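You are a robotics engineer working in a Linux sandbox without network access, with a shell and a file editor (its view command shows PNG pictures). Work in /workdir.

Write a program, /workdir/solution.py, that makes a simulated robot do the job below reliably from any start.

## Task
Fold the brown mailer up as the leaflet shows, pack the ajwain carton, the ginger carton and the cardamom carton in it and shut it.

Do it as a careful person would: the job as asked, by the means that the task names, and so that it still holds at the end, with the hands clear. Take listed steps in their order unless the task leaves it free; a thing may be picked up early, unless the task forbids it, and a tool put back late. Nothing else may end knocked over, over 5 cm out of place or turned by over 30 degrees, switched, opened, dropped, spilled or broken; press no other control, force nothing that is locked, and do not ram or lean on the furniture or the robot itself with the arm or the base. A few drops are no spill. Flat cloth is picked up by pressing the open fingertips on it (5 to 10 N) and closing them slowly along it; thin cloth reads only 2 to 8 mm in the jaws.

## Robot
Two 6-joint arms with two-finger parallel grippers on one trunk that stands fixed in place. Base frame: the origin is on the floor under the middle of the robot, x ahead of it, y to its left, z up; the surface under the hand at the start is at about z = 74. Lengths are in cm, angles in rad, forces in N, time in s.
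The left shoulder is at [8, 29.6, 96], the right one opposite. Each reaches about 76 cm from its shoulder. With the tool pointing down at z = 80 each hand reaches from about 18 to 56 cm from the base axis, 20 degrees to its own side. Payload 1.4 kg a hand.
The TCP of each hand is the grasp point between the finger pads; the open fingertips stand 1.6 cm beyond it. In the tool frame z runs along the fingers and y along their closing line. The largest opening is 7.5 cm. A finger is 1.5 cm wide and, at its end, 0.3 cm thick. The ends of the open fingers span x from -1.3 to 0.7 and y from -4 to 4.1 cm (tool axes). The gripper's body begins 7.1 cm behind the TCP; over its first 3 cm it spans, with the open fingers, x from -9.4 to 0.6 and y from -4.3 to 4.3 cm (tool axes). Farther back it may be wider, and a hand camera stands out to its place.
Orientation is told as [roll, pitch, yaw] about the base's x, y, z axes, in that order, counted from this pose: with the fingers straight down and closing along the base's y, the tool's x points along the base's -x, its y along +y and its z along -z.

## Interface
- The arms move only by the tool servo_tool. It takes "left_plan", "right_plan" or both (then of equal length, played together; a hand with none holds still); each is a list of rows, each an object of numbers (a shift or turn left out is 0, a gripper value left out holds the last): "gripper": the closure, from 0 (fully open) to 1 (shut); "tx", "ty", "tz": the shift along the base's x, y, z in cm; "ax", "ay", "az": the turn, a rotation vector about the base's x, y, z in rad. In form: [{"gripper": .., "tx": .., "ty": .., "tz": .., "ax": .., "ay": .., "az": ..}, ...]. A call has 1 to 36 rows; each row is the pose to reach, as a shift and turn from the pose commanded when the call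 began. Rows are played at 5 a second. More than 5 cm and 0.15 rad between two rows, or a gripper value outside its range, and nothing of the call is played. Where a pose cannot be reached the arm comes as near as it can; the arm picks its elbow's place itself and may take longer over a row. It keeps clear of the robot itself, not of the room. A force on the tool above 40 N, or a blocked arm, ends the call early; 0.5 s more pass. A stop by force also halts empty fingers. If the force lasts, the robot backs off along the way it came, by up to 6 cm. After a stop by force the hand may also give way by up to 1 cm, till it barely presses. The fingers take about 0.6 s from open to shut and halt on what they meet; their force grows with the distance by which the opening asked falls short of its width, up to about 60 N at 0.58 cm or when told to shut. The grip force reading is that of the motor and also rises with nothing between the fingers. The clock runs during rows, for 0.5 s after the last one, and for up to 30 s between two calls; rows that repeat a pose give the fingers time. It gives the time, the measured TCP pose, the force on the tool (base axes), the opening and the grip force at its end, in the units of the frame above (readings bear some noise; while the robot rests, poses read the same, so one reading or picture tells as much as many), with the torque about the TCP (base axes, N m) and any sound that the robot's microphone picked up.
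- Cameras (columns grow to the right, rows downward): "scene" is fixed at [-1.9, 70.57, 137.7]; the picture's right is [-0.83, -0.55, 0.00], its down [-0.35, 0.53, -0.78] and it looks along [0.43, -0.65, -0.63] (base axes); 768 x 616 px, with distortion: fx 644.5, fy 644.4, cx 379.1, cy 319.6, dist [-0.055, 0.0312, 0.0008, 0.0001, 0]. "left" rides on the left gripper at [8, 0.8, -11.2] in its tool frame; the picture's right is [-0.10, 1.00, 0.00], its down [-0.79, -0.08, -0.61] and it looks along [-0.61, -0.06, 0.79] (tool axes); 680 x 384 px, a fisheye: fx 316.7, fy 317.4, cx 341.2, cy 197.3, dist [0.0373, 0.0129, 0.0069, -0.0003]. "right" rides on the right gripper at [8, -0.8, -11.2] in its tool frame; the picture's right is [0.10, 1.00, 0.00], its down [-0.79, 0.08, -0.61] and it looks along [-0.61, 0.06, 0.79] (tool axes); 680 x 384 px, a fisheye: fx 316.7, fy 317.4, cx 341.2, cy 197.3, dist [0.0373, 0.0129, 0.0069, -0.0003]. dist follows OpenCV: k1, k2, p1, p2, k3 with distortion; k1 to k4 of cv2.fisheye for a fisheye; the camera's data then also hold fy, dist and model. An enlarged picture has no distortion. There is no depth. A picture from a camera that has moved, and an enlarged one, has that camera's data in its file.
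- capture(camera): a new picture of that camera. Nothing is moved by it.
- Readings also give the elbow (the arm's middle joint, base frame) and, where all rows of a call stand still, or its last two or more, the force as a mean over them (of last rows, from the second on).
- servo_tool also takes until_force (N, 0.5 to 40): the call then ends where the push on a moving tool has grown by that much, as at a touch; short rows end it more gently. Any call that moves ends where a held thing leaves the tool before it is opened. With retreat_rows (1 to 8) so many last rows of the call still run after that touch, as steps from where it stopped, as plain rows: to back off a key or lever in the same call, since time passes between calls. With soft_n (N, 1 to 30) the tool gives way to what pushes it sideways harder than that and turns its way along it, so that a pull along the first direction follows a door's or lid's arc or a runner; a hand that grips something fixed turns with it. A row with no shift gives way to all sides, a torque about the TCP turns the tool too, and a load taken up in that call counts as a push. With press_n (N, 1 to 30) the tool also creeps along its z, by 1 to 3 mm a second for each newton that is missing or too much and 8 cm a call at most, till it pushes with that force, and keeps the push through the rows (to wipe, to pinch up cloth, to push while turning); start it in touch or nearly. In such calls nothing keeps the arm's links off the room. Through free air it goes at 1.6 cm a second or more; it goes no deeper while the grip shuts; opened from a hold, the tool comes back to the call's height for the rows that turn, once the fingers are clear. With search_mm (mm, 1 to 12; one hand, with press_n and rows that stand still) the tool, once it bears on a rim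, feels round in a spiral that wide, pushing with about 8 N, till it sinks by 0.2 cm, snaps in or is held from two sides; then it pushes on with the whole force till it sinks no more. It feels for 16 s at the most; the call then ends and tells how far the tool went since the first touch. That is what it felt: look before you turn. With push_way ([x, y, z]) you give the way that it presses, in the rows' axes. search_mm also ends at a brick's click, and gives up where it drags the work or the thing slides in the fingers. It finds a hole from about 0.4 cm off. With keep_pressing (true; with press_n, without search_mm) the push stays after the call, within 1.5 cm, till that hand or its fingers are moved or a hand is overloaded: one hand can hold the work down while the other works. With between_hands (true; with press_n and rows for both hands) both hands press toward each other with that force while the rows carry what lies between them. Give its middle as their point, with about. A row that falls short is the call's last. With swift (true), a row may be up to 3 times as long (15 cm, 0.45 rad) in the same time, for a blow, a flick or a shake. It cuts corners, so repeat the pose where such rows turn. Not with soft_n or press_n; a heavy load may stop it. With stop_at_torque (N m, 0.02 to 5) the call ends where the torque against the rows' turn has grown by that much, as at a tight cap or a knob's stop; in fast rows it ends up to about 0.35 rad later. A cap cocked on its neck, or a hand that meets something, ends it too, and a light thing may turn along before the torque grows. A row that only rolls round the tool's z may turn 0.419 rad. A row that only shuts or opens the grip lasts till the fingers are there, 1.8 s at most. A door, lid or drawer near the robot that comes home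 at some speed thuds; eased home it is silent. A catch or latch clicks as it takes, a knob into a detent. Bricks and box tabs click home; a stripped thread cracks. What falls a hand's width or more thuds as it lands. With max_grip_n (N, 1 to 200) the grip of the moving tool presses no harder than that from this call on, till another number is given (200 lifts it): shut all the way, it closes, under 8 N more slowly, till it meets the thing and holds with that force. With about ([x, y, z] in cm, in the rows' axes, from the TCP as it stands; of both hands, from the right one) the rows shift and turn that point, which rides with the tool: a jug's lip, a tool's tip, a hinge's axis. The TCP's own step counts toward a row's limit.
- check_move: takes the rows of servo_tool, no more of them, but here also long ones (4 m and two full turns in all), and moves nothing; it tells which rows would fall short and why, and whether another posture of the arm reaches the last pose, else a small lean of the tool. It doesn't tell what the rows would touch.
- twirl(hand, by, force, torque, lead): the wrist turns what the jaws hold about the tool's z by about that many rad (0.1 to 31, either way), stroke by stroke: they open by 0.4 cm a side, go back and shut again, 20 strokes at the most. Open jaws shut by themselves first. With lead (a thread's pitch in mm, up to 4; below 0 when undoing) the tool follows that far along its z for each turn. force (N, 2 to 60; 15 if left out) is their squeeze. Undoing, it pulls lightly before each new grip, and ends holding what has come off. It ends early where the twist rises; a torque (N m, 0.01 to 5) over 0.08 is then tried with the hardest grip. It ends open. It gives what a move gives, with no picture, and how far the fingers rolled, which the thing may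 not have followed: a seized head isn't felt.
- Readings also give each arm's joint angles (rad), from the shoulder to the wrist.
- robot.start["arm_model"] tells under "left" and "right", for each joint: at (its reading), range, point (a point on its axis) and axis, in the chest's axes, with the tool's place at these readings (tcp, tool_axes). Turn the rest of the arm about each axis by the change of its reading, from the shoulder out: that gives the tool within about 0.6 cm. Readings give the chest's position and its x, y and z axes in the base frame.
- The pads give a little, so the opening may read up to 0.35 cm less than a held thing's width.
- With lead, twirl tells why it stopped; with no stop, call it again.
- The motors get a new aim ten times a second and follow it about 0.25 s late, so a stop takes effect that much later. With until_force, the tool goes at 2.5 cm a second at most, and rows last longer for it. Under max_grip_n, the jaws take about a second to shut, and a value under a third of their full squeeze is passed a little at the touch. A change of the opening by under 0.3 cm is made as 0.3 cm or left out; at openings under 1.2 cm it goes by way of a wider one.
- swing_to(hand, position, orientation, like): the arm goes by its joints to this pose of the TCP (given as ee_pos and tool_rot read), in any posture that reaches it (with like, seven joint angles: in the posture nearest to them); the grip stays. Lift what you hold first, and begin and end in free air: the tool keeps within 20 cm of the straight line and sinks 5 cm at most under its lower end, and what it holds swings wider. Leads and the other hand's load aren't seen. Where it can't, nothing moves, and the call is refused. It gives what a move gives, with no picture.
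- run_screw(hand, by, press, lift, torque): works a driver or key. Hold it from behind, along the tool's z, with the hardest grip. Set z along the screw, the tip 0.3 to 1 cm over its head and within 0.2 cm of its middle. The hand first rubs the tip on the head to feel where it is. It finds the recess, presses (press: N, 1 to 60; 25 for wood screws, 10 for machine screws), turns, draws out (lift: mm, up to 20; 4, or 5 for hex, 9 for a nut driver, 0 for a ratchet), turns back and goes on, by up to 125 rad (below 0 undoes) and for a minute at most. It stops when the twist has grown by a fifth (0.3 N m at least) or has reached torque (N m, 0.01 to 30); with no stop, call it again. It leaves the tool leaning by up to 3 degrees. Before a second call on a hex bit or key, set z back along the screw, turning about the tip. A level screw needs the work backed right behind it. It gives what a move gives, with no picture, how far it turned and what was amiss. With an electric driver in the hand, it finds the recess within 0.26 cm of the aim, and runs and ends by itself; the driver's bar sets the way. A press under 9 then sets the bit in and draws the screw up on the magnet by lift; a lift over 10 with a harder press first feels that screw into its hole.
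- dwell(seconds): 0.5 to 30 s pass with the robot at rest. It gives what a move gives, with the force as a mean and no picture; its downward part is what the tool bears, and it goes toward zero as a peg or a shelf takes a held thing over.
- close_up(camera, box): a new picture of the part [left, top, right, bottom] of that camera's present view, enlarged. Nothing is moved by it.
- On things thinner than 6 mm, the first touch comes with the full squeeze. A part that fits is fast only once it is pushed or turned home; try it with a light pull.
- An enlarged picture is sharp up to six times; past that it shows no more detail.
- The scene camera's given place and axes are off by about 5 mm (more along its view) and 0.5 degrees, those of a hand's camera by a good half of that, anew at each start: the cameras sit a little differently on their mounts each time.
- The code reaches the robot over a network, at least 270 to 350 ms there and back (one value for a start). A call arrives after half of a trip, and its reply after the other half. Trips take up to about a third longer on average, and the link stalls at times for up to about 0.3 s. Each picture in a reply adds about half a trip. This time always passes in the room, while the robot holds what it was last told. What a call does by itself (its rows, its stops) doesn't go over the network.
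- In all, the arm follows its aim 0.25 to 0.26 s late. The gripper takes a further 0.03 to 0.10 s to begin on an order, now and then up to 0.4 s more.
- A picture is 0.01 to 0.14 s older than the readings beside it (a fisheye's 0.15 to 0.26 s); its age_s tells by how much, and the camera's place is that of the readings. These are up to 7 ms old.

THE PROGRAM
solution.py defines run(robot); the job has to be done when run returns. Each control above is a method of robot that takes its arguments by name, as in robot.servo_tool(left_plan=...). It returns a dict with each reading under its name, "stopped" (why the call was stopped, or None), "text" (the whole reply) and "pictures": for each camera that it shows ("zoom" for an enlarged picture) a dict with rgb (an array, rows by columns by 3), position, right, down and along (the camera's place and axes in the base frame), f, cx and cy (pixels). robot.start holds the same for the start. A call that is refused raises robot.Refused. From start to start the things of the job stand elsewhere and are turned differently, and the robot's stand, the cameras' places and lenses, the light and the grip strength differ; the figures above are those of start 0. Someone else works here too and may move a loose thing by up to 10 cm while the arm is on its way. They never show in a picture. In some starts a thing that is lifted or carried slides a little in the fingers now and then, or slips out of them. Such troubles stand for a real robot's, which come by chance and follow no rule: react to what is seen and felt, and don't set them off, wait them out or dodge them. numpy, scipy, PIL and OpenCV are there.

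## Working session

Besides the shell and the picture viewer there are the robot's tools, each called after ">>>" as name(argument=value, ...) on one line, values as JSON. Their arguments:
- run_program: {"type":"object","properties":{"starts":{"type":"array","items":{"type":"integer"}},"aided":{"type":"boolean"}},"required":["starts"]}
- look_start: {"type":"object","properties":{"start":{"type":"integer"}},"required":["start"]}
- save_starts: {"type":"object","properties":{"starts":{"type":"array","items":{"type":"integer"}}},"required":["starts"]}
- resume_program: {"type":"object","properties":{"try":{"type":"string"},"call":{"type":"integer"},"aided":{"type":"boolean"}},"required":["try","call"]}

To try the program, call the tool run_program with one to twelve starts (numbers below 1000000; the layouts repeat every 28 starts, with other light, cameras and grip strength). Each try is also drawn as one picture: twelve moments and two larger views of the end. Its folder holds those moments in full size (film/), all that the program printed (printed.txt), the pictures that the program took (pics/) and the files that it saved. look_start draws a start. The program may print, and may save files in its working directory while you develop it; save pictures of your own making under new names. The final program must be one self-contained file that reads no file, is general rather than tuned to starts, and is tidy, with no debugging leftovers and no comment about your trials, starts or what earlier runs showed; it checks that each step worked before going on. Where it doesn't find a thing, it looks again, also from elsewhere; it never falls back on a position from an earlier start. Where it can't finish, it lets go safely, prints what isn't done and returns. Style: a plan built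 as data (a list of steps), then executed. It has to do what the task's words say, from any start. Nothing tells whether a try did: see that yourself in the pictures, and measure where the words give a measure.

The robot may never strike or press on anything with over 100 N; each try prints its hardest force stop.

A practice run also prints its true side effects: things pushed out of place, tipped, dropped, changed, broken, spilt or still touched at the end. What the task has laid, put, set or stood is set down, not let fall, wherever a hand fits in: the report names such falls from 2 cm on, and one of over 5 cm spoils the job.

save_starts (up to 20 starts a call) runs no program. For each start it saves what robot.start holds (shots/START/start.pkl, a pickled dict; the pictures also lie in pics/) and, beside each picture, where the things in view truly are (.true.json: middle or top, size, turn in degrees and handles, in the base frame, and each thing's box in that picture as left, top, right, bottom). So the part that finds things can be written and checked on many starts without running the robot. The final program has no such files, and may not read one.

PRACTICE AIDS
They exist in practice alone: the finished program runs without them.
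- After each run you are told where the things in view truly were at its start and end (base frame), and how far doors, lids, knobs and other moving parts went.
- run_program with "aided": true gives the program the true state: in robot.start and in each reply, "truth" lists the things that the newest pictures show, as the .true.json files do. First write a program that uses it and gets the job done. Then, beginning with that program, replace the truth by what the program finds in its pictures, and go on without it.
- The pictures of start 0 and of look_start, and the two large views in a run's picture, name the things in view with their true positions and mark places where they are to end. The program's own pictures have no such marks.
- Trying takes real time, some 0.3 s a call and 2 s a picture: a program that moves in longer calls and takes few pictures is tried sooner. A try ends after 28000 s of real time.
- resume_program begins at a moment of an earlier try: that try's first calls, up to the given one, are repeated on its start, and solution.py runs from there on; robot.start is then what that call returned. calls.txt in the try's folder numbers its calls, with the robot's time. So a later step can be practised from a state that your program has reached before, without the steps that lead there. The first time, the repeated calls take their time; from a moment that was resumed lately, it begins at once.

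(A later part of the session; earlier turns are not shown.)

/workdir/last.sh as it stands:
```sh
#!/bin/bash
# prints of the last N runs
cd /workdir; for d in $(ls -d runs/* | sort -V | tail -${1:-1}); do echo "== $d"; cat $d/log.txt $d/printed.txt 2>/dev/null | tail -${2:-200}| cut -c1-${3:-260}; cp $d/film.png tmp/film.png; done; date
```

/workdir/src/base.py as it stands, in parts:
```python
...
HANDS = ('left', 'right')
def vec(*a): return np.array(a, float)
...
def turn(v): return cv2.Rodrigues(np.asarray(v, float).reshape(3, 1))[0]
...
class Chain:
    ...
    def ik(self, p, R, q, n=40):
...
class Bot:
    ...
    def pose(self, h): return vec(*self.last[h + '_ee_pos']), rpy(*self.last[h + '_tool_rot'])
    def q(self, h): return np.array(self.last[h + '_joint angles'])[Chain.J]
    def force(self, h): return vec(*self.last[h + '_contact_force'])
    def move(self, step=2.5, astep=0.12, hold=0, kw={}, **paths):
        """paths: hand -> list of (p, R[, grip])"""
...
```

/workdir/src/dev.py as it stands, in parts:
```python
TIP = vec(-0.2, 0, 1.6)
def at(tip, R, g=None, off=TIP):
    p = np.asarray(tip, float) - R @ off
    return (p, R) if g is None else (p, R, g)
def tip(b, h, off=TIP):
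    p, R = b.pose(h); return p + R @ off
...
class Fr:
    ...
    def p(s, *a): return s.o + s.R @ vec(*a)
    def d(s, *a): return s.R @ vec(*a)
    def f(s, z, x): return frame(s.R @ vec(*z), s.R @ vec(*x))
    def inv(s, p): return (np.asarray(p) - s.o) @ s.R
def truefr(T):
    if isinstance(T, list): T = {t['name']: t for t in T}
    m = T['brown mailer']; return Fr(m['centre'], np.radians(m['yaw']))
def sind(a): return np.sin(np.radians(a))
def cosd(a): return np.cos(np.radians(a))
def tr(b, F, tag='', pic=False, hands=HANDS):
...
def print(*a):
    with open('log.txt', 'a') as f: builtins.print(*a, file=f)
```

```bash
cd /workdir; cat > exp/e6.py <<'E'
def run(robot):
    b=Bot(robot); F=truefr(robot.start['truth']); L=['left']
    Rr=F.f((-0.3,0,-1),(0.5,-1,0))
    b.move(right=[at(F.p(5,0,18),Rr,0),at(F.p(2,0,4),Rr,0)],left=[at(F.p(-26,0,18),F.f((0,0,-1),(0,-1,0)),1)]); tr(b,F,'a')
    b.move(right=[at(F.p(2,0,-2.5),Rr,0)],step=1,hold=1); T=tr(b,F,'down',True)
    t=15;R=F.f((sind(t),0,-cosd(t)),(0,-1,0))
    A=lambda u,w:at(F.p(u,0,w),R,1)
    b.move(left=[A(-26.3,4),A(-26.3,2),A(-26.3,-0.8)],hold=1); z=F.inv(tip(b,'left'))[2]
    b.move(left=[A(-26.3,z-.2),A(-23.3,z-.1)],step=.5,hold=1); tr(b,F,f'push z{z:.2f}',hands=L)
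    arc=lambda r,a:A(-9.84-r*cosd(a),z+0.6+r*sind(a))
    for a in (4,8,12,16,20,25,30,35,40):
        b.move(left=[arc(13.5-a*.02,a)],step=.4); tr(b,F,f'a{a}',hands=L)
    b.move(left=[A(-24,9),A(-27,8)]); T=tr(b,F,'rel',True,hands=L)
    b.last=robot.dwell(seconds=10); T=tr(b,F,'10s',hands=L)
    if T['brown mailer left outer wall']['now']+T['brown mailer left wall top']['now']<4: return
    t=45;R=F.f((sind(t),0,-cosd(t)),(0,-1,0))
    b.move(left=[A(-28,8),A(-28,.7),A(-23,.7)]); tr(b,F,'under',hands=L)
    for a in (30,45,60,75,90,110,130):
        b.move(left=[arc(6.5,x) for x in np.arange(a-30,a+1,10)] if a>30 else [A(-21,1),A(-17,3)],step=1,hold=1); tr(b,F,f'a{a}',hands=L)
        b.move(left=[A(-9.84-6.5*cosd(a)-6,z+.6+6.5*sind(a)-1.5)],hold=1); tr(b,F,f'rel',hands=L)
    b.last=robot.dwell(seconds=20); tr(b,F,'20s',True,hands=L)
E
cat src/base.py src/dev.py exp/e6.py > solution.py
```

```text
(no output)
```

>>> run_program(starts=[10], aided=true)

```text
start 10: the program ran to its end; ended at 38 s after 17 calls; force stops 0; side effects: mailer is still touched; picture: runs/012_start10/film.png
truly, at the start (base frame, cm): brown mailer middle [39.7, -3.9, 74.1], turned -90.0 degrees; ajwain carton middle [54.0, 22.6, 74.8], turned 70.0 degrees; brown mailer inside top [40.1, -3.9, 74.3], turned -90.0 degrees; ginger carton middle [53.2, 43.0, 74.8], turned -74.0 degrees; cardamom carton middle [31.2, -36.4, 74.8], turned -90.0 degrees; brown mailer right front ear middle [30.6, -15.9, 74.1], turned to -0.0 degrees (shut 90.0, open 0.0); brown mailer front wall middle [30.4, -3.9, 74.1], turned to -0.0 degrees (shut 90.0, open 0.0); brown mailer right outer wall middle [39.8, -17.4, 74.1], turned to -0.0 degrees (shut 90.0, open 0.0);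 brown mailer right wall top middle [39.8, -21.4, 74.1], turned to 0.0 degrees (shut 90.0, open 0.0); brown mailer left front ear middle [30.4, 8.1, 74.1], turned to -0.0 degrees (shut 90.0, open 0.0); brown mailer right inner wall middle [39.8, -25.3, 74.1], turned to 0.0 degrees (shut 90.0, open 0.0); brown mailer left inner wall middle [39.6, 17.5, 74.1], turned to 0.0 degrees (shut 90.0, open 0.0); brown mailer left wall top middle [39.6, 13.6, 74.1], turned to 0.0 degrees (shut 90.0, open 0.0); brown mailer right back ear middle [48.9, -15.8, 74.1], turned to 0.0 degrees (shut 90.0, open 0.0); brown mailer back wall middle [49.0, -3.8, 74.1], turned to -0.0 degrees (shut 90.0, open 0.0); brown mailer left outer wall middle [39.6, 9.6, 74.1], turned to -0.0 degrees (shut 90.0, open 0.0)
truly, at the end (base frame, cm): brown mailer middle [39.7, -3.9, 74.1], turned -90.0 degrees; ajwain carton middle [54.0, 22.6, 74.8], turned 70.0 degrees; brown mailer inside top [40.1, -3.9, 74.3], turned -90.0 degrees; ginger carton middle [53.2, 43.0, 74.8], turned -74.0 degrees; cardamom carton middle [31.2, -36.4, 74.8], turned -90.0 degrees; brown mailer front wall middle [30.4, -3.9, 74.1], turned to 0.0 degrees (shut 90.0, open 0.0); brown mailer back wall middle [49.0, -3.8, 74.1], turned to 0.0 degrees (shut 90.0, open 0.0); brown mailer left inner wall middle [39.6, 17.5, 74.2], turned to -0.0 degrees (shut 90.0, open 0.0); brown mailer right outer wall middle [39.8, -17.4, 74.1], turned to 0.0 degrees (shut 90.0, open 0.0); brown mailer right back ear middle [48.9, -15.8, 74.1], turned to 0.0 degrees (shut 90.0, open 0.0); brown mailer right front ear middle [30.6, -15.9, 74.1], turned to 0.0 degrees (shut 90.0, open 0.0); brown mailer left wall top middle [39.6, 13.6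, 74.2], turned to 0.0 degrees (shut 90.0, open 0.0); brown mailer right wall top middle [39.8, -21.3, 74.1], turned to -0.0 degrees (shut 90.0, open 0.0); brown mailer left outer wall middle [39.6, 9.6, 74.2], turned to 0.0 degrees (shut 90.0, open 0.0); brown mailer left back ear middle [48.8, 8.2, 74.1], turned to 0.0 degrees (shut 90.0, open 0.0); brown mailer left front ear middle [30.5, 8.1, 74.2], turned to -0.0 degrees (shut 90.0, open 0.0)
truly, parts that move: brown mailer right front ear turns from 90 (shut) to 0 (open) degrees: -0 at the start, -0 to -0 on the way, 0 at the end; brown mailer front wall turns from 90 (shut) to 0 (open) degrees: -0 at the start, -0 to -0 on the way, 0 at the end; brown mailer right outer wall turns from 90 (shut) to 0 (open) degrees: -0 at the start, -0 to -0 on the way, 0 at the end; brown mailer right wall top turns from 90 (shut) to 0 (open) degrees: 0 at the start, 0 to 0 on the way, -0 at the end; brown mailer left front ear turns from 90 (shut) to 0 (open) degrees: -0 at the start, -0 to -0 on the way, -0 at the end; brown mailer right inner wall turns from 90 (shut) to 0 (open) degrees: 0 at the start, 0 to 0 on the way, -0 at the end; brown mailer left inner wall turns from 90 (shut) to 0 (open) degrees: 0 at the start, 0 to 0 on the way, -0 at the end; brown mailer left wall top turns from 90 (shut) to 0 (open) degrees: 0 at the start, 0 to 0 on the way, 0 at the end
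```

```bash
cd /workdir; ./last.sh
```

```text
== runs/012_start10
a |l -26.0,-0.3,18.2 e-0.0,-0.3,0.2 F-1,-2,0 |r 1.9,0.3,4.5 e-0.1,0.3,0.5 F0,0,2
down |l -26.0,-0.3,18.2 e-0.0,-0.3,0.2 F0,-3,-1 |r 1.8,0.4,1.2 e-0.2,0.4,3.7 F4,-6,19
push z-0.25 |l -24.6,-0.0,-0.2 e-1.2,-0.0,0.2 F-5,-2,2
a4 |l -23.8,-0.4,0.6 e-0.6,-0.4,-0.7 F-0,-0,-2
a8 |l -23.5,-0.4,1.6 e-0.5,-0.4,-0.6 F-0,0,-2
a12 |l -23.2,-0.3,2.5 e-0.4,-0.3,-0.6 F0,0,-3
a16 |l -22.9,-0.4,3.4 e-0.4,-0.4,-0.6 F0,0,-3
a20 |l -22.6,-0.3,4.2 e-0.4,-0.3,-0.6 F-1,1,-1
a25 |l -21.9,-0.4,5.1 e-0.3,-0.4,-0.7 F-2,-1,-2
a30 |l -21.3,-0.2,6.1 e-0.3,-0.2,-0.6 F-0,1,-2
a35 |l -20.7,-0.4,7.0 e-0.3,-0.4,-0.7 F-1,0,-1
a40 |l -19.9,-0.3,7.8 e-0.3,-0.3,-0.7 F-1,-0,-3
rel |l -27.1,0.1,8.0 e-0.1,0.1,-0.0 F1,3,1
10s |l -27.1,-0.0,8.0 e-0.1,0.0,-0.0 F1,2,1
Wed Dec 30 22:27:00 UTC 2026
```

```bash
cd /workdir; cat > exp/e7.py <<'E'
def run(robot):
    b=Bot(robot); F=truefr(robot.start['truth']); L=['left']
    Rr=F.f((-0.3,0,-1),(0.5,-1,0))
    b.move(right=[at(F.p(5,0,18),Rr,0),at(F.p(2,0,4),Rr,0)],left=[at(F.p(-26,0,18),F.f((0,0,-1),(0,-1,0)),1)]); tr(b,F,'a')
    b.move(right=[at(F.p(2,0,-3.2),Rr,0)],step=1,hold=1); T=tr(b,F,'down',True)
    V=[(g,t,0,o) for g,t in [(0,8),(0,16),(0,28),(1,5),(1,15),(1,28),(1,42)] for o in (1.7,3.2)]+[(1,t,s,2.5) for t,s in [(20,-15),(20,15),(0,0),(-10,0)]]+[(0,16,s,2.5) for s in (-15,15)]
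    for g,t,s,o in V:
        F=truefr(T)
        R=turn(F.d(1,0,0)*np.radians(s))@F.f((sind(t),0,-cosd(t)),(0,-1,0)); off=TIP+(0,3.75*(1-g),0)
        A=lambda u,w:at(F.p(u,0,w),R,g,off)
        tp=lambda:F.inv(tip(b,'left',off))
        b.move(left=[A(-25.8,4),A(-25.8,1.5),A(-25.8,-0.8)],hold=1); z=tp()[2]
        b.move(left=[A(-25.8,z-.3),A(-24,z-.3),A(-24.7+o,z)],step=.5); p0=tp(); f0=b.force('left')@F.R
        out=f'g{g} t{t} s{s} o{o} z{z:.2f} u{p0[0]:.2f} dz{p0[2]-z:.2f} F{f0[0]:.0f},{f0[2]:.0f} :'
        for w in (1.2,1.7,2.5,4):
            b.move(left=[A(-24.7+o+w*w/30,z+w)],step=.4); T={t['name']:t for t in b.last['truth']}; p=tp()
            a=[T['brown mailer left '+n]['now'] for n in('outer wall','wall top','inner wall')]
            out+=f' | {p[0]:.1f},{p[2]-z:.1f} N{-(b.force("left")@F.R)[0]:.0f} a{a[0]:.0f},{a[1]:.0f},{a[2]:.0f}'
            if p[2]-z>.6 and a[0]<.5: break
        b.move(left=[A(-27,z+4),A(-27,7)]); T={t['name']:t for t in b.last['truth']}
        a=[T['brown mailer left '+n]['now'] for n in('outer wall','wall top','inner wall')]
        print(out,'rest',a, np.round(F.inv(T['brown mailer']['centre']),1))
        if sum(a)>1:
            R=F.f((0,0,-1),(0,-1,0))
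            b.move(left=[at(F.p(-23,0,9),R,1),at(F.p(-23,0,-0.5),R,1),at(F.p(-23,0,4),R,1)]); T={t['name']:t for t in b.last['truth']}
E
cat src/base.py src/dev.py exp/e7.py > solution.py
```

```text
(no output)
```

>>> run_program(starts=[10], aided=true)

```text
start 10: the program ran to its end; ended at 241 s after 129 calls; force stops 2, the hardest at 40 N; side effects: mailer is still touched; picture: runs/013_start10/film.png
truly, at the start (base frame, cm): brown mailer middle [39.7, -3.9, 74.1], turned -90.0 degrees; ajwain carton middle [54.0, 22.6, 74.8], turned 70.0 degrees; brown mailer inside top [40.1, -3.9, 74.3], turned -90.0 degrees; ginger carton middle [53.2, 43.0, 74.8], turned -74.0 degrees; cardamom carton middle [31.2, -36.4, 74.8], turned -90.0 degrees; brown mailer right front ear middle [30.6, -15.9, 74.1], turned to -0.0 degrees (shut 90.0, open 0.0); brown mailer front wall middle [30.4, -3.9, 74.1], turned to -0.0 degrees (shut 90.0, open 0.0); brown mailer right outer wall middle [39.8, -17.4, 74.1], turned to -0.0 degrees (shut 90.0, open 0.0); brown mailer right wall top middle [39.8, -21.4, 74.1], turned to 0.0 degrees (shut 90.0, open 0.0); brown mailer left front ear middle [30.4, 8.1, 74.1], turned to -0.0 degrees (shut 90.0, open 0.0); brown mailer right inner wall middle [39.8, -25.3, 74.1], turned to 0.0 degrees (shut 90.0, open 0.0); brown mailer left inner wall middle [39.6, 17.5, 74.1], turned to 0.0 degrees (shut 90.0, open 0.0); brown mailer left wall top middle [39.6, 13.6, 74.1], turned to 0.0 degrees (shut 90.0, open 0.0); brown mailer right back ear middle [48.9, -15.8, 74.1], turned to 0.0 degrees (shut 90.0, open 0.0); brown mailer back wall middle [49.0, -3.8, 74.1], turned to -0.0 degrees (shut 90.0, open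 0.0); brown mailer left outer wall middle [39.6, 9.6, 74.1], turned to -0.0 degrees (shut 90.0, open 0.0)
truly, at the end (base frame, cm): brown mailer middle [39.7, -10.4, 74.2], turned -79.0 degrees; ajwain carton middle [54.0, 22.6, 74.8], turned 70.0 degrees; brown mailer inside top [40.1, -10.4, 74.3], turned -79.0 degrees; ginger carton middle [53.2, 43.0, 74.8], turned -74.0 degrees; cardamom carton middle [31.2, -36.4, 74.8], turned -90.0 degrees; brown mailer left inner wall middle [35.8, 10.6, 74.3], turned to 0.3 degrees (shut 90.0, open 0.0); brown mailer left wall top middle [36.5, 6.8, 74.2], turned to 0.2 degrees (shut 90.0, open 0.0); brown mailer back wall middle [48.9, -8.7, 74.1], turned to -0.0 degrees (shut 90.0, open 0.0); brown mailer left outer wall middle [37.2, 2.8, 74.2], turned to 0.4 degrees (shut 90.0, open 0.0); brown mailer front wall middle [30.6, -12.1, 74.2], turned to 0.0 degrees (shut 90.0, open 0.0); brown mailer left back ear middle [46.5, 3.1, 74.2], turned to 0.0 degrees (shut 90.0, open 0.0); brown mailer left front ear middle [28.5, -0.3, 74.2], turned to 0.0 degrees (shut 90.0, open 0.0); brown mailer right outer wall middle [42.2, -23.7, 74.2], turned to -0.0 degrees (shut 90.0, open 0.0); brown mailer lid middle [57.9, -7.1, 74.2], turned to 0.0 degrees (shut 90.0, open 0.0); brown mailer right back ear middle [50.9, -20.6, 74.2], turned to 0.0 degrees (shut 90.0, open 0.0); brown mailer left lid wing middle [55.7, 4.2, 74.2], turned to 0.0 degrees (shut 90.0, open 0.0)
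truly, parts that move: brown mailer right front ear turns from 90 (shut) to 0 (open) degrees: -0 at the start, -0 to -0 on the way, 0 at the end; brown mailer front wall turns from 90 (shut) to 0 (open) degrees: -0 at the start, -0 to -0 on the way, 0 at the end; brown mailer right outer wall turns from 90 (shut) to 0 (open) degrees: -0 at the start, -0 to -0 on the way, -0 at the end; brown mailer right wall top turns from 90 (shut) to 0 (open) degrees: 0 at the start, 0 to 0 on the way, 0 at the end; brown mailer left front ear turns from 90 (shut) to 0 (open) degrees: -0 at the start, -0 to -0 on the way, 0 at the end; brown mailer right inner wall turns from 90 (shut) to 0 (open) degrees: 0 at the start, 0 to 0 on the way, -0 at the end; brown mailer left inner wall turns from 90 (shut) to 0 (open) degrees: 0 at the start, -0.1 to 9 on the way, 0.3 at the end; brown mailer left wall top turns from 90 (shut) to 0 (open) degrees: 0 at the start, -0.2 to 9.4 on the way, 0.2 at the end
```

```bash
cd /workdir; ./last.sh
```

```text
== runs/013_start10
a |l -26.0,-0.3,18.1 e0.0,-0.3,0.1 F-1,-3,-0 |r 1.9,0.3,4.5 e-0.1,0.3,0.5 F-1,3,1
down |l -26.0,-0.3,18.1 e0.0,-0.3,0.1 F-0,-4,-1 |r 1.8,0.4,1.2 e-0.2,0.4,4.4 F4,-6,22
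g0 t8 s0 o1.7 z-0.09 u-24.10 dz0.19 F-4,0 : | -24.1,0.5 N4 a1,0,0 | -24.1,1.0 N3 a2,1,1 | -24.0,1.9 N3 a4,3,2 | -23.0,3.3 N0 a0,1,1 rest [0.0, 0.6, 0.8] [0.  0.  0.1]
g0 t8 s0 o3.2 z-0.13 u-23.96 dz0.18 F-8,1 : | -23.9,0.6 N5 a2,1,1 | -23.9,1.1 N7 a2,2,2 | -23.9,1.8 N6 a3,4,4 | -23.4,3.6 N6 a5,9,9 rest [0.1, -0.2, -0.0] [0.  0.  0.1]
g0 t16 s0 o1.7 z-0.13 u-24.25 dz0.11 F-4,1 : | -24.2,0.6 N2 a1,0,0 | -23.3,0.9 N1 a1,0,0 | -23.3,1.8 N1 a1,0,0 | -22.9,3.3 N1 a1,0,0 rest [0.6, 0.2, 0.1] [0.  0.  0.1]
g0 t16 s0 o3.2 z-0.15 u-24.08 dz0.08 F-7,1 : | -24.1,0.4 N6 a2,0,0 | -24.0,0.8 N5 a2,1,1 | -24.0,1.7 N5 a2,4,4 | -23.6,3.3 N7 a4,9,9 rest [0.1, -0.1, -0.1] [0.  0.  0.1]
g0 t28 s0 o1.7 z-0.23 u-24.41 dz0.07 F-5,2 : | -24.2,0.5 N2 a0,-0,-0 | -23.3,1.0 N-1 a0,-0,-0 rest [0.1, -0.1, -0.0] [0.  0.  0.1]
g0 t28 s0 o3.2 z-0.21 u-24.23 dz0.10 F-8,3 : | -24.2,0.2 N6 a0,-0,0 | -22.3,0.8 N0 a0,-0,-0 rest [0.0, -0.0, -0.0] [0.  0.  0.1]
g1 t5 s0 o1.7 z-0.19 u-24.47 dz0.10 F-4,2 : | -24.5,0.5 N4 a1,1,0 | -23.4,1.0 N1 a0,1,1 rest [0.2, 1.0, 0.9] [0.  0.  0.1]
g1 t5 s0 o3.2 z-0.18 u-24.38 dz0.08 F-8,3 : | -24.4,0.4 N7 a0,2,2 | -24.3,0.9 N7 a0,4,4 rest [0.0, 0.5, 0.7] [0.  0.  0.1]
g1 t15 s0 o1.7 z-0.27 u-24.59 dz0.08 F-4,3 : | -24.6,0.4 N4 a1,0,1 | -24.6,0.9 N4 a2,1,1 | -24.5,1.7 N4 a3,3,2 | -24.2,3.2 N5 a5,7,7 rest [0.1, -0.1, -0.0] [-0.1  0.   0.1]
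g1 t15 s0 o3.2 z-0.27 u-24.33 dz0.10 F-8,4 : | -24.4,0.3 N7 a0,0,0 | -24.3,0.6 N6 a0,1,1 rest [-0.0, 0.9, 1.1] [ 0.1 -0.   0.1]
g1 t28 s0 o1.7 z-0.40 u-24.62 dz0.08 F-8,3 : | -24.6,0.4 N4 a1,1,1 | -24.6,0.8 N5 a2,1,1 | -24.6,1.7 N5 a3,4,3 | -23.3,3.2 N1 a0,-0,0 rest [0.1, -0.2, 0.0] [0.  0.  0.1]
g1 t28 s0 o3.2 z-0.44 u-24.45 dz0.13 F-10,5 : | -24.5,0.2 N9 a0,-0,0 | -24.4,0.4 N8 a0,0,0 | -21.5,1.9 N0 a0,0,0 rest [0.4, 0.5, 0.5] [0.  0.  0.1]
g1 t42 s0 o1.7 z-0.53 u-24.68 dz-0.02 F-10,3 : | -24.7,0.1 N6 a0,0,0 | -23.3,1.1 N0 a-0,0,0 rest [-0.0, 0.3, 0.3] [0.  0.1 0.1]
g1 t42 s0 o3.2 z-0.47 u-24.32 dz-0.02 F-14,5 : | -24.3,0.1 N10 a0,0,0 | -24.4,0.1 N11 a0,0,0 | -21.5,1.8 N1 a0,-0,0 rest [0.0, -0.1, 0.0] [ 0.2 -0.   0.1]
g1 t20 s-15 o2.5 z-0.31 u-24.36 dz0.09 F-8,3 : | -22.4,0.6 N-0 a0,-0,0 | -22.3,0.9 N0 a0,-0,0 rest [0.0, -0.1, 0.0] [0.  0.  0.1]
STOP stopped in row 8 (left hand): the force on the tool passed its limit at 40 N (the readings are from after the stop); the commanded pose is now the measured one []
g1 t20 s15 o2.5 z0.28 u-22.73 dz0.22 F-1,3 : | -22.4,0.5 N1 a0,-0,0 | -22.4,1.1 N0 a0,-0,0 rest [0.0, -0.1, 0.1] [ 1.9 -0.3  0.1]
g1 t0 s0 o2.5 z-0.13 u-23.27 dz0.09 F-3,1 : | -23.0,0.5 N1 a1,0,0 | -22.7,1.0 N1 a0,1,0 rest [0.3, 0.7, 0.5] [1.3 0.  0.1]
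g1 t-10 s0 o2.5 z-0.05 u-23.02 dz0.24 F-3,2 : | -23.0,0.5 N2 a1,1,1 | -22.6,1.0 N-0 a1,1,1 | -22.5,1.7 N-0 a1,1,1 | -22.1,3.3 N1 a1,1,1 rest [0.6, 0.7, 0.6] [ 1.2 -0.   0.1]
g0 t16 s-15 o2.5 z-0.29 u-22.86 dz0.14 F-2,0 : | -22.8,0.3 N2 a0,0,0 | -22.7,0.8 N0 a0,0,0 rest [0.0, 0.2, 0.4] [ 1.3 -0.2  0.1]
STOP stopped in row 8 (left hand): the force on the tool passed its limit at 40 N (the readings are from after the stop); the commanded pose is now the measured one []
g0 t16 s15 o2.5 z0.66 u-23.56 dz0.02 F-5,2 : | -23.0,0.4 N2 a1,0,0 | -22.7,1.1 N1 a1,0,0 | -22.5,1.9 N0 a1,0,0 | -21.9,3.5 N-1 a1,0,0 rest [0.6, 0.2, 0.3] [ 0.7 -0.1  0.2]
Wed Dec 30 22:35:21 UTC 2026
```

```bash
cd /workdir; cat > exp/e8.py <<'E'
def run(robot):
    b=Bot(robot); F=truefr(robot.start['truth']); L=['left']
    Rr=F.f((-0.5,0,-1),(1,0,0)); U=-4
    b.move(right=[at(F.p(5,4,18),Rr,0),at(F.p(U+1,4,4),Rr,0)],left=[at(F.p(-10,-14,18),F.f((0,0,-1),(-1,0,0)),1)]); tr(b,F,'a')
    b.move(right=[at(F.p(U+1,4,-5),Rr,0)],step=1,hold=1); T=tr(b,F,'down',True)
    ang=lambda:{t['name']:t for t in b.last['truth']}['brown mailer front wall']['now']
    for g,t,o in [(1,10,3.5),(0,10,3.5),(0,16,4.5),(1,15,4.5)]:
        F=truefr(b.last['truth']); print('VAR',g,t,o)
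        Rl=F.f((0,sind(t),-cosd(t)),(-1,0,0)); off=TIP+(0,-3.75*(1-g),0)
        A=lambda v,w,R=Rl:at(F.p(U,v,w),R,g,off)
        b.move(left=[A(-13.8,4),A(-13.8,1.5),A(-13.8,-0.6)],hold=1); z=F.inv(tip(b,'left',off))[2]
        b.move(left=[A(-13.8,z-.2),A(-12,z-.1),A(-12.9+o,z+.3)],step=.5,hold=1); tr(b,F,f'push z{z:.2f} {np.round(F.inv(tip(b,"left",off)),2)}',hands=L)
        for w in (1,1.5,2,2.5,3,3.5,4,4.5,5):
            b.move(left=[A(-12.9+o+max(w-1,0)**2/14,z+w)],step=.4); T=tr(b,F,f'w{w:.1f} {np.round(F.inv(tip(b,"left",off)),2)}',hands=L)
            if tip(b,'left',off)[2]>74+z+1.2 and ang()<1.5: break
        b.move(left=[A(-14,5),A(-14,6)]); T=tr(b,F,'rel',hands=L)
        if ang()>8: break
    else: return
    Rl=F.f((0,sind(25),-cosd(25)),(-1,0,0)); A=lambda v,w,R=Rl:at(F.p(U,v,w),R,1)
    arc=lambda r,a,r2=None:A(-5.65-(r2 or r)*cosd(a),z+0.6+r*sind(a))
    for a in (60,90,120,140):
        b.move(left=[A(-14,.5)]+[arc(5,x) for x in np.arange(0,a+1,10)],hold=1); tr(b,F,f'a{a}',hands=L)
        b.move(left=[arc(5,x,8) for x in np.arange(a,10,-10)],hold=1); tr(b,F,f'rel',hands=L)
    b.last=robot.dwell(seconds=20); tr(b,F,'20s',True,hands=L)
E
cat src/base.py src/dev.py exp/e8.py > solution.py
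```

```text
(no output)
```

>>> run_program(starts=[5], aided=true)

```text
start 5: the program ran to its end; ended at 64 s after 40 calls; force stops 2, the hardest at 40 N; side effects: mailer is still touched; picture: runs/014_start5/film.png
truly, at the start (base frame, cm): brown mailer middle [40.6, 1.7, 74.1], turned -111.0 degrees; ajwain carton middle [35.4, 27.9, 74.8], turned 58.0 degrees; brown mailer inside top [41.0, 1.6, 74.3], turned -111.0 degrees; ginger carton middle [48.4, 36.1, 74.8], turned 94.0 degrees; cardamom carton middle [43.6, -29.1, 74.8], turned -123.0 degrees; brown mailer left front ear middle [36.5, 16.2, 74.1], turned to -0.0 degrees (shut 90.0, open 0.0); brown mailer left wall top middle [47.0, 18.0, 74.1], turned to 0.0 degrees (shut 90.0, open 0.0); brown mailer left outer wall middle [45.5, 14.3, 74.1], turned to -0.0 degrees (shut 90.0, open 0.0); brown mailer left inner wall middle [48.4, 21.6, 74.1], turned to 0.0 degrees (shut 90.0, open 0.0); brown mailer front wall middle [32.0, 5.1, 74.1], turned to -0.0 degrees (shut 90.0, open 0.0); brown mailer left back ear middle [53.5, 9.6, 74.1], turned to 0.0 degrees (shut 90.0, open 0.0); brown mailer right inner wall middle [32.8, -18.2, 74.1], turned to 0.0 degrees (shut 90.0, open 0.0); brown mailer right front ear middle [27.7, -6.2, 74.1], turned to -0.0 degrees (shut 90.0, open 0.0); brown mailer back wall middle [49.3, -1.7, 74.1], turned to -0.0 degrees (shut 90.0, open 0.0); brown mailer right wall top middle [34.3, -14.6, 74.1], turned to 0.0 degrees (shut 90.0, open 0.0); brown mailer right outer wall middle [35.7, -10.9, 74.1], turned to -0.0 degrees (shut 90.0, open 0.0)
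truly, at the end (base frame, cm): brown mailer middle [43.1, 2.5, 74.2], turned -113.0 degrees; ajwain carton middle [35.4, 27.9, 74.8], turned 58.0 degrees; brown mailer inside top [43.5, 2.3, 74.3], turned -113.0 degrees; ginger carton middle [48.4, 36.1, 74.8], turned 94.0 degrees; cardamom carton middle [43.6, -29.1, 74.8], turned -123.0 degrees; brown mailer back wall middle [51.7, -1.2, 74.2], turned to -0.0 degrees (shut 90.0, open 0.0); brown mailer front wall middle [34.6, 6.2, 74.2], turned to 0.0 degrees (shut 90.0, open 0.0); brown mailer left front ear middle [39.5, 17.2, 74.2], turned to 0.6 degrees (shut 90.0, open 0.0); brown mailer left back ear middle [56.3, 9.9, 74.2], turned to 0.0 degrees (shut 90.0, open 0.0); brown mailer left outer wall middle [48.5, 14.9, 74.2], turned to 0.0 degrees (shut 90.0, open 0.0); brown mailer right back ear middle [46.8, -12.2, 74.2], turned to 0.0 degrees (shut 90.0, open 0.0); brown mailer lid middle [60.0, -4.8, 74.2], turned to 0.0 degrees (shut 90.0, open 0.0); brown mailer right outer wall middle [37.8, -9.9, 74.2], turned to -0.0 degrees (shut 90.0, open 0.0); brown mailer left wall top middle [50.0, 18.5, 74.2], turned to -0.0 degrees (shut 90.0, open 0.0); brown mailer left lid wing middle [64.5, 5.7, 74.2], turned to 0.0 degrees (shut 90.0, open 0.0); brown mailer right front ear middle [29.9, -4.9, 74.2], turned to 0.2 degrees (shut 90.0, open 0.0)
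truly, parts that move: brown mailer left front ear turns from 90 (shut) to 0 (open) degrees: -0 at the start, -0 to 0.6 on the way, 0.6 at the end; brown mailer left wall top turns from 90 (shut) to 0 (open) degrees: 0 at the start, 0 to 0 on the way, -0 at the end; brown mailer left outer wall turns from 90 (shut) to 0 (open) degrees: -0 at the start, -0 to -0 on the way, 0 at the end; brown mailer left inner wall turns from 90 (shut) to 0 (open) degrees: 0 at the start, 0 to 0 on the way, 0 at the end; brown mailer front wall turns from 90 (shut) to 0 (open) degrees: -0 at the start, -0 to 0.5 on the way, 0 at the end; brown mailer left back ear turns from 90 (shut) to 0 (open) degrees: 0 at the start, 0 to 0 on the way, 0 at the end; brown mailer right inner wall turns from 90 (shut) to 0 (open) degrees: 0 at the start, 0 to 0 on the way, 0 at the end; brown mailer right front ear turns from 90 (shut) to 0 (open) degrees: -0 at the start, -0 to 0.2 on the way, 0.2 at the end
```

```bash
cd /workdir; ./last.sh
```

```text
== runs/014_start5
a |l -10.0,-13.9,17.8 e0.0,0.1,-0.2 F1,3,0 |r -2.6,4.0,4.3 e0.4,0.0,0.3 F5,-3,1
down M[-1.6  0.5 -0. ] y-1 t0 |l -10.0,-13.9,17.8 e0.0,0.1,-0.2 F0,2,0 |r -4.8,4.9,0.6 e-1.7,0.8,5.6 F9,-3,19
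VAR 1 10 3.5
STOP stopped in row 9 (left hand): the force on the tool passed its limit at 40 N (the readings are from after the stop); the commanded pose is now the measured one []
push z0.40 [-3.88 -9.72  0.81] M[0.1 2.2 0.1] y-1 t0 |l -3.9,-9.7,0.8 e0.1,-0.3,0.1 F-0,-2,0
w1.0 [ -4.08 -10.14   0.87] M[0.1 2.2 0.1] y-1 t0 |l -4.1,-10.1,0.9 e-0.1,-0.7,-0.5 F-0,-1,-1
w1.5 [ -4.09 -10.14   1.22] M[0.1 2.2 0.1] y-1 t0 |l -4.1,-10.1,1.2 e-0.1,-0.7,-0.7 F1,-1,-2
w2.0 [ -4.06 -10.03   1.78] M[0.1 2.2 0.1] y-1 t0 |l -4.1,-10.0,1.8 e-0.1,-0.7,-0.6 F1,-0,-2
rel M[0.1 2.2 0.1] y-1 t0 |l -4.1,-14.3,5.6 e-0.1,-0.3,-0.4 F1,2,-2
VAR 0 10 3.5
STOP None [('left hand out of reach, approached as far as the arm can', 'row 5 (row 5: the arm would meet the other arm; short by 0.6 cm and 0.0 rad)')]
push z0.10 [ -3.91 -13.67   0.09] |l -3.9,-10.0,0.6 e0.0,0.0,0.0 F0,-5,3
STOP None [('left hand out of reach, approached as far as the arm can', 'row 1 (row 1: the arm would meet the other arm; short by 0.4 cm and 0.0 rad)')]
w1.0 [ -3.91 -13.66   0.09] |l -3.9,-9.9,0.6 e0.0,0.0,0.0 F1,-4,3
STOP None [('left hand out of reach, approached as far as the arm can', 'row 1 (row 1: the arm would meet the other arm; short by 0.4 cm and 0.0 rad)')]
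w1.5 [ -3.91 -13.66   0.09] |l -3.9,-9.9,0.6 e0.0,0.0,0.0 F-0,-4,3
STOP None [('left hand out of reach, approached as far as the arm can', 'row 1 (row 1: the arm would meet the other arm; short by 0.4 cm and 0.0 rad)')]
w2.0 [ -3.91 -13.65   0.09] |l -3.9,-9.9,0.6 e0.0,0.0,0.0 F0,-4,2
STOP None [('left hand out of reach, approached as far as the arm can', 'row 1 (row 1: the arm would meet the other arm; short by 0.3 cm and 0.0 rad)')]
w2.5 [ -3.92 -13.28   0.17] |l -3.9,-9.6,0.8 e0.0,0.0,0.0 F-1,-4,1
STOP None [('left hand out of reach, approached as far as the arm can', 'row 1 (row 1: the arm would meet the other arm; short by 0.4 cm and 0.0 rad)')]
w3.0 [ -3.91 -13.25   0.17] |l -3.9,-9.5,0.8 e0.0,0.0,0.0 F0,-4,2
STOP None [('left hand out of reach, approached as far as the arm can', 'row 1 (row 1: the arm would meet the other arm; short by 0.4 cm and 0.0 rad)')]
w3.5 [ -3.91 -13.23   0.17] |l -3.9,-9.5,0.8 e0.0,0.0,0.0 F-0,-4,2
STOP None [('left hand out of reach, approached as far as the arm can', 'row 1 (row 1: the arm would meet the other arm; short by 0.4 cm and 0.0 rad)')]
w4.0 [ -3.92 -13.22   0.17] |l -3.9,-9.5,0.8 e0.0,0.0,0.0 F1,-3,3
STOP None [('left hand out of reach, approached as far as the arm can', 'row 1 (row 1: the arm would meet the other arm; short by 0.4 cm and 0.0 rad)')]
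w4.5 [ -3.92 -13.24   0.17] |l -3.9,-9.5,0.8 e0.0,0.0,0.0 F-0,-3,2
STOP None [('left hand out of reach, approached as far as the arm can', 'row 1 (row 1: the arm would meet the other arm; short by 0.4 cm and 0.0 rad)')]
w5.0 [ -3.92 -13.24   0.17] |l -3.9,-9.5,0.8 e0.0,0.0,0.0 F1,-3,1
rel |l -4.3,-10.4,5.7 e-0.3,-0.0,-0.9 F-1,1,-1
VAR 0 16 4.5
STOP None [('left hand out of reach, approached as far as the arm can', 'row 10 (row 10: the arm would meet the other arm; short by 0.5 cm and 0.0 rad)')]
push z0.22 [ -4.28 -12.8    0.17] |l -4.3,-9.1,0.9 e0.0,0.0,0.0 F0,-7,6
STOP None [('left hand out of reach, approached as far as the arm can', 'row 1 (row 1: the arm would meet the other arm; short by 0.4 cm and 0.0 rad)')]
w1.0 [ -4.28 -12.8    0.17] |l -4.3,-9.1,0.9 e0.0,0.0,0.0 F1,-7,6
STOP None [('left hand out of reach, approached as far as the arm can', 'row 1 (row 1: the arm would meet the other arm; short by 0.4 cm and 0.0 rad)')]
w1.5 [ -4.28 -12.8    0.17] |l -4.3,-9.1,0.9 e0.0,0.0,0.0 F1,-6,6
STOP None [('left hand out of reach, approached as far as the arm can', 'row 1 (row 1: the arm would meet the other arm; short by 0.4 cm and 0.0 rad)')]
w2.0 [ -4.28 -12.81   0.17] |l -4.3,-9.1,0.9 e0.0,0.0,0.0 F1,-7,5
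STOP None [('left hand out of reach, approached as far as the arm can', 'row 1 (row 1: the arm would meet the other arm; short by 0.4 cm and 0.0 rad)')]
w2.5 [ -4.28 -12.81   0.17] |l -4.3,-9.1,0.9 e0.0,0.0,0.0 F1,-7,7
STOP None [('left hand out of reach, approached as far as the arm can', 'row 1 (row 1: the arm would meet the other arm; short by 0.4 cm and 0.0 rad)')]
w3.0 [ -4.28 -12.81   0.17] |l -4.3,-9.1,0.9 e0.0,0.0,0.0 F1,-6,6
STOP None [('left hand out of reach, approached as far as the arm can', 'row 1 (row 1: the arm would meet the other arm; short by 0.4 cm and 0.0 rad)')]
w3.5 [ -4.28 -12.81   0.17] |l -4.3,-9.1,0.9 e0.0,0.0,0.0 F1,-7,6
STOP None [('left hand out of reach, approached as far as the arm can', 'row 1 (row 1: the arm would meet the other arm; short by 0.4 cm and 0.0 rad)')]
w4.0 [ -4.28 -12.8    0.17] |l -4.3,-9.1,0.9 e0.0,0.0,0.0 F2,-6,5
STOP None [('left hand out of reach, approached as far as the arm can', 'row 1 (row 1: the arm would meet the other arm; short by 0.4 cm and 0.0 rad)')]
w4.5 [ -4.28 -12.8    0.17] |l -4.3,-9.1,0.9 e0.0,0.0,0.0 F1,-6,6
STOP None [('left hand out of reach, approached as far as the arm can', 'row 1 (row 1: the arm would meet the other arm; short by 0.4 cm and 0.0 rad)')]
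w5.0 [ -4.28 -12.8    0.17] |l -4.3,-9.1,0.9 e0.0,0.0,0.0 F1,-6,6
rel M[-0.   0.1  0.1] y-1 t0 |l -3.8,-8.2,6.6 e0.1,2.1,-0.4 F-0,2,-1
VAR 1 15 4.5
STOP stopped in row 5 (left hand): the force on the tool passed its limit at 40 N (the readings are from after the stop); the commanded pose is now the measured one []
push z1.04 [-4.07 -8.9   1.26] M[-0.1 -0.7  0.1] y1 t0 |l -4.1,-8.9,1.3 e-0.1,-0.5,-0.1 F-1,-3,1
w1.0 [-4.18 -9.22  1.36] M[-0.1 -0.7  0.1] y1 t0 |l -4.2,-9.2,1.4 e-0.2,-0.8,-0.7 F1,2,-3
w1.5 [-4.18 -9.26  1.69] M[-0.1 -0.7  0.1] y1 t0 |l -4.2,-9.3,1.7 e-0.2,-0.8,-0.8 F1,-0,-2
w2.0 [-4.18 -9.19  2.24] M[-0.1 -0.7  0.1] y1 t0 |l -4.2,-9.2,2.2 e-0.2,-0.8,-0.8 F1,3,-3
w2.5 [-4.17 -9.11  2.67] M[-0.1 -0.7  0.1] y1 t0 |l -4.2,-9.1,2.7 e-0.2,-0.8,-0.9 F1,0,-3
rel M[-0.1 -0.7  0.1] y1 t0 |l -4.1,-14.5,5.4 e-0.1,-0.4,-0.6 F-1,5,-2
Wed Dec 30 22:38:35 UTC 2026
```

```bash
cd /workdir; cat >> src/dev.py <<'E'
import pickle
LOG=[]
_mv=Bot.move
def _move(s,*a,**k):
    ok=_mv(s,*a,**k)
    if ok:
        for h in HANDS:
            if h in k: LOG.append(dict(h=h,qc=s.chain[h].ik(*s.cmd[h],s.q(h))[0],q=s.q(h),F=s.force(h),M=vec(*s.last[h+'_moment']),pose=s.pose(h)))
        pickle.dump(LOG,open('log.pkl','wb'))
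    return ok
Bot.move=_move
E
cat > exp/e9.py <<'E'
def run(robot):
    b=Bot(robot); F=truefr(robot.start['truth']); L=['left']
    Rr=F.f((-0.3,0,-1),(0.5,-1,0))
    b.move(right=[at(F.p(5,0,18),Rr,0),at(F.p(4,0,4),Rr,0)],left=[at(F.p(-26,0,18),F.f((0,0,-1),(0,-1,0)),0)]); tr(b,F,'a')
    b.move(right=[at(F.p(4,0,-3.2),Rr,0)],step=1,hold=1); T=tr(b,F,'down',True)
    Rt=lambda t:F.f((sind(t),0,-cosd(t)),(0,-1,0)); off=TIP+(0,3.75,0); o=3.0
    A=lambda u,w,t=10:at(F.p(u,0,w),Rt(t),0,off)
    tp=lambda:np.round(F.inv(tip(b,'left',off)),1)
    b.move(left=[A(-25.8,4),A(-25.8,1.5),A(-25.8,-0.8)],hold=1); z=tp()[2]
    b.move(left=[A(-25.8,z-.3),A(-24,z-.3),A(-24.7+o,z)],step=.5)
    b.move(left=[A(-24.7+o+w*w/30,z+w) for w in (1,2,3,4)],step=.4); tr(b,F,f'up {tp()}',hands=L)
    for u,w,t in [(-21,4.5,25),(-20.5,5,40),(-19.5,5,50),(-18.5,5,50),(-17.5,5,50)]:
        b.move(left=[A(u,z+w,t)],step=.4); tr(b,F,f'{tp()}',hands=L)
    b.move(left=[A(-26,z+4,50)],step=1); tr(b,F,f'rel {tp()}',hands=L)
    b.last=robot.dwell(seconds=10); T=tr(b,F,'10s',True,hands=L)
    if T['brown mailer left outer wall']['now']+T['brown mailer left wall top']['now']<4: return
    A=lambda u,w,t=45:at(F.p(u,0,w),Rt(t),1)
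    arc=lambda r,a:A(-9.84-r*cosd(a),z+0.6+r*sind(a))
    b.move(left=[A(-29,4),A(-28,.7),A(-23,.7)]); tr(b,F,'under',hands=L)
    for a in (20,30,45,60,75,90,110):
        b.move(left=[arc(6.5,x) for x in np.arange(a-20,a+1,10)] if a>20 else [A(-21,1),A(-17,2)],step=1,hold=1); tr(b,F,f'a{a}',hands=L)
        b.move(left=[A(-9.84-6.5*cosd(a)-7,max(.6,z+.6+6.5*sind(a)-3.5))],hold=1); tr(b,F,f'rel',hands=L)
    b.last=robot.dwell(seconds=20); tr(b,F,'20s',True,hands=L)
E
cat src/base.py src/dev.py exp/e9.py > solution.py
```

```text
(no output)
```

>>> run_program(starts=[10], aided=true)

```text
start 10: the program ran to its end; ended at 36 s after 14 calls; force stops 0; side effects: mailer is still touched; picture: runs/015_start10/film.png
truly, at the start (base frame, cm): brown mailer middle [39.7, -3.9, 74.1], turned -90.0 degrees; ajwain carton middle [54.0, 22.6, 74.8], turned 70.0 degrees; brown mailer inside top [40.1, -3.9, 74.3], turned -90.0 degrees; ginger carton middle [53.2, 43.0, 74.8], turned -74.0 degrees; cardamom carton middle [31.2, -36.4, 74.8], turned -90.0 degrees; brown mailer right front ear middle [30.6, -15.9, 74.1], turned to -0.0 degrees (shut 90.0, open 0.0); brown mailer front wall middle [30.4, -3.9, 74.1], turned to -0.0 degrees (shut 90.0, open 0.0); brown mailer right outer wall middle [39.8, -17.4, 74.1], turned to -0.0 degrees (shut 90.0, open 0.0); brown mailer right wall top middle [39.8, -21.4, 74.1], turned to 0.0 degrees (shut 90.0, open 0.0); brown mailer left front ear middle [30.4, 8.1, 74.1], turned to -0.0 degrees (shut 90.0, open 0.0); brown mailer right inner wall middle [39.8, -25.3, 74.1], turned to 0.0 degrees (shut 90.0, open 0.0); brown mailer left inner wall middle [39.6, 17.5, 74.1], turned to 0.0 degrees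 (shut 90.0, open 0.0); brown mailer left wall top middle [39.6, 13.6, 74.1], turned to 0.0 degrees (shut 90.0, open 0.0); brown mailer right back ear middle [48.9, -15.8, 74.1], turned to 0.0 degrees (shut 90.0, open 0.0); brown mailer back wall middle [49.0, -3.8, 74.1], turned to -0.0 degrees (shut 90.0, open 0.0); brown mailer left outer wall middle [39.6, 9.6, 74.1], turned to -0.0 degrees (shut 90.0, open 0.0)
truly, at the end (base frame, cm): brown mailer middle [39.7, -3.9, 74.1], turned -90.0 degrees; ajwain carton middle [54.0, 22.6, 74.8], turned 70.0 degrees; brown mailer inside top [40.1, -3.9, 74.3], turned -90.0 degrees; ginger carton middle [53.2, 43.0, 74.8], turned -74.0 degrees; cardamom carton middle [31.2, -36.4, 74.8], turned -90.0 degrees; brown mailer left inner wall middle [39.5, 17.6, 74.2], turned to -0.1 degrees (shut 90.0, open 0.0); brown mailer right outer wall middle [39.8, -17.4, 74.2], turned to 0.0 degrees (shut 90.0, open 0.0); brown mailer back wall middle [49.0, -3.8, 74.1], turned to 0.0 degrees (shut 90.0, open 0.0); brown mailer front wall middle [30.4, -3.9, 74.2], turned to 0.0 degrees (shut 90.0, open 0.0); brown mailer left wall top middle [39.6, 13.6, 74.2], turned to -0.3 degrees (shut 90.0, open 0.0); brown mailer right back ear middle [48.9, -15.8, 74.2], turned to 0.0 degrees (shut 90.0, open 0.0); brown mailer right front ear middle [30.6, -15.9, 74.2], turned to 0.0 degrees (shut 90.0, open 0.0); brown mailer right wall top middle [39.8, -21.3, 74.2], turned to -0.0 degrees (shut 90.0, open 0.0); brown mailer left outer wall middle [39.6, 9.6, 74.2], turned to 0.5 degrees (shut 90.0, open 0.0); brown mailer right inner wall middle [39.8, -25.3, 74.2], turned to -0.0 degrees (shut 90.0, open 0.0); brown mailer left back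 ear middle [48.8, 8.2, 74.2], turned to 0.0 degrees (shut 90.0, open 0.0)
truly, parts that move: brown mailer right front ear turns from 90 (shut) to 0 (open) degrees: -0 at the start, -0 to -0 on the way, 0 at the end; brown mailer front wall turns from 90 (shut) to 0 (open) degrees: -0 at the start, -0 to -0 on the way, 0 at the end; brown mailer right outer wall turns from 90 (shut) to 0 (open) degrees: -0 at the start, -0 to -0 on the way, 0 at the end; brown mailer right wall top turns from 90 (shut) to 0 (open) degrees: 0 at the start, 0 to 0 on the way, -0 at the end; brown mailer left front ear turns from 90 (shut) to 0 (open) degrees: -0 at the start, -0 to -0 on the way, -0 at the end; brown mailer right inner wall turns from 90 (shut) to 0 (open) degrees: 0 at the start, 0 to 0 on the way, -0 at the end; brown mailer left inner wall turns from 90 (shut) to 0 (open) degrees: 0 at the start, -0.1 to 7.9 on the way, -0.1 at the end; brown mailer left wall top turns from 90 (shut) to 0 (open) degrees: 0 at the start, -0.3 to 8.3 on the way, -0.3 at the end
```

```bash
cd /workdir; ./last.sh
```

```text
== runs/015_start10
a |l -26.1,-0.2,18.1 e-0.1,-0.2,0.1 F-1,-3,-0 |r 4.1,0.5,4.5 e0.1,0.5,0.5 F0,-0,1
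down |l -26.1,-0.2,18.1 e-0.1,-0.2,0.1 F-0,-4,-1 |r 4.0,0.5,1.2 e0.0,0.5,4.4 F4,-6,23
up [-23.5   0.    3.4] lo=5 lt=8 li=8 |l -19.8,0.0,3.8 e-2.2,0.0,-0.8 F-4,1,-1
[-21.1  -0.2   3.9] |l -17.7,-0.2,5.5 e-0.1,-0.2,-0.5 F1,4,-2
[-20.5   0.1   5. ] |l -17.6,0.1,7.4 e0.0,0.1,0.1 F1,-2,-0
[-19.5   0.2   5.2] |l -17.1,0.1,8.1 e0.0,0.1,0.3 F0,-3,2
[-18.7   0.2   5. ] |l -16.3,0.2,7.9 e-0.2,0.1,0.1 F-0,-1,2
[-17.7   0.1   5. ] |l -15.2,0.1,7.9 e-0.1,0.1,0.1 F-0,2,0
rel [-26.   0.   4.] |l -23.6,0.0,6.8 e-0.0,0.0,0.0 F2,-4,1
10s |l -23.6,0.1,6.8 e-0.0,0.1,0.1 F2,-3,1
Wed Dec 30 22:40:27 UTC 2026
```

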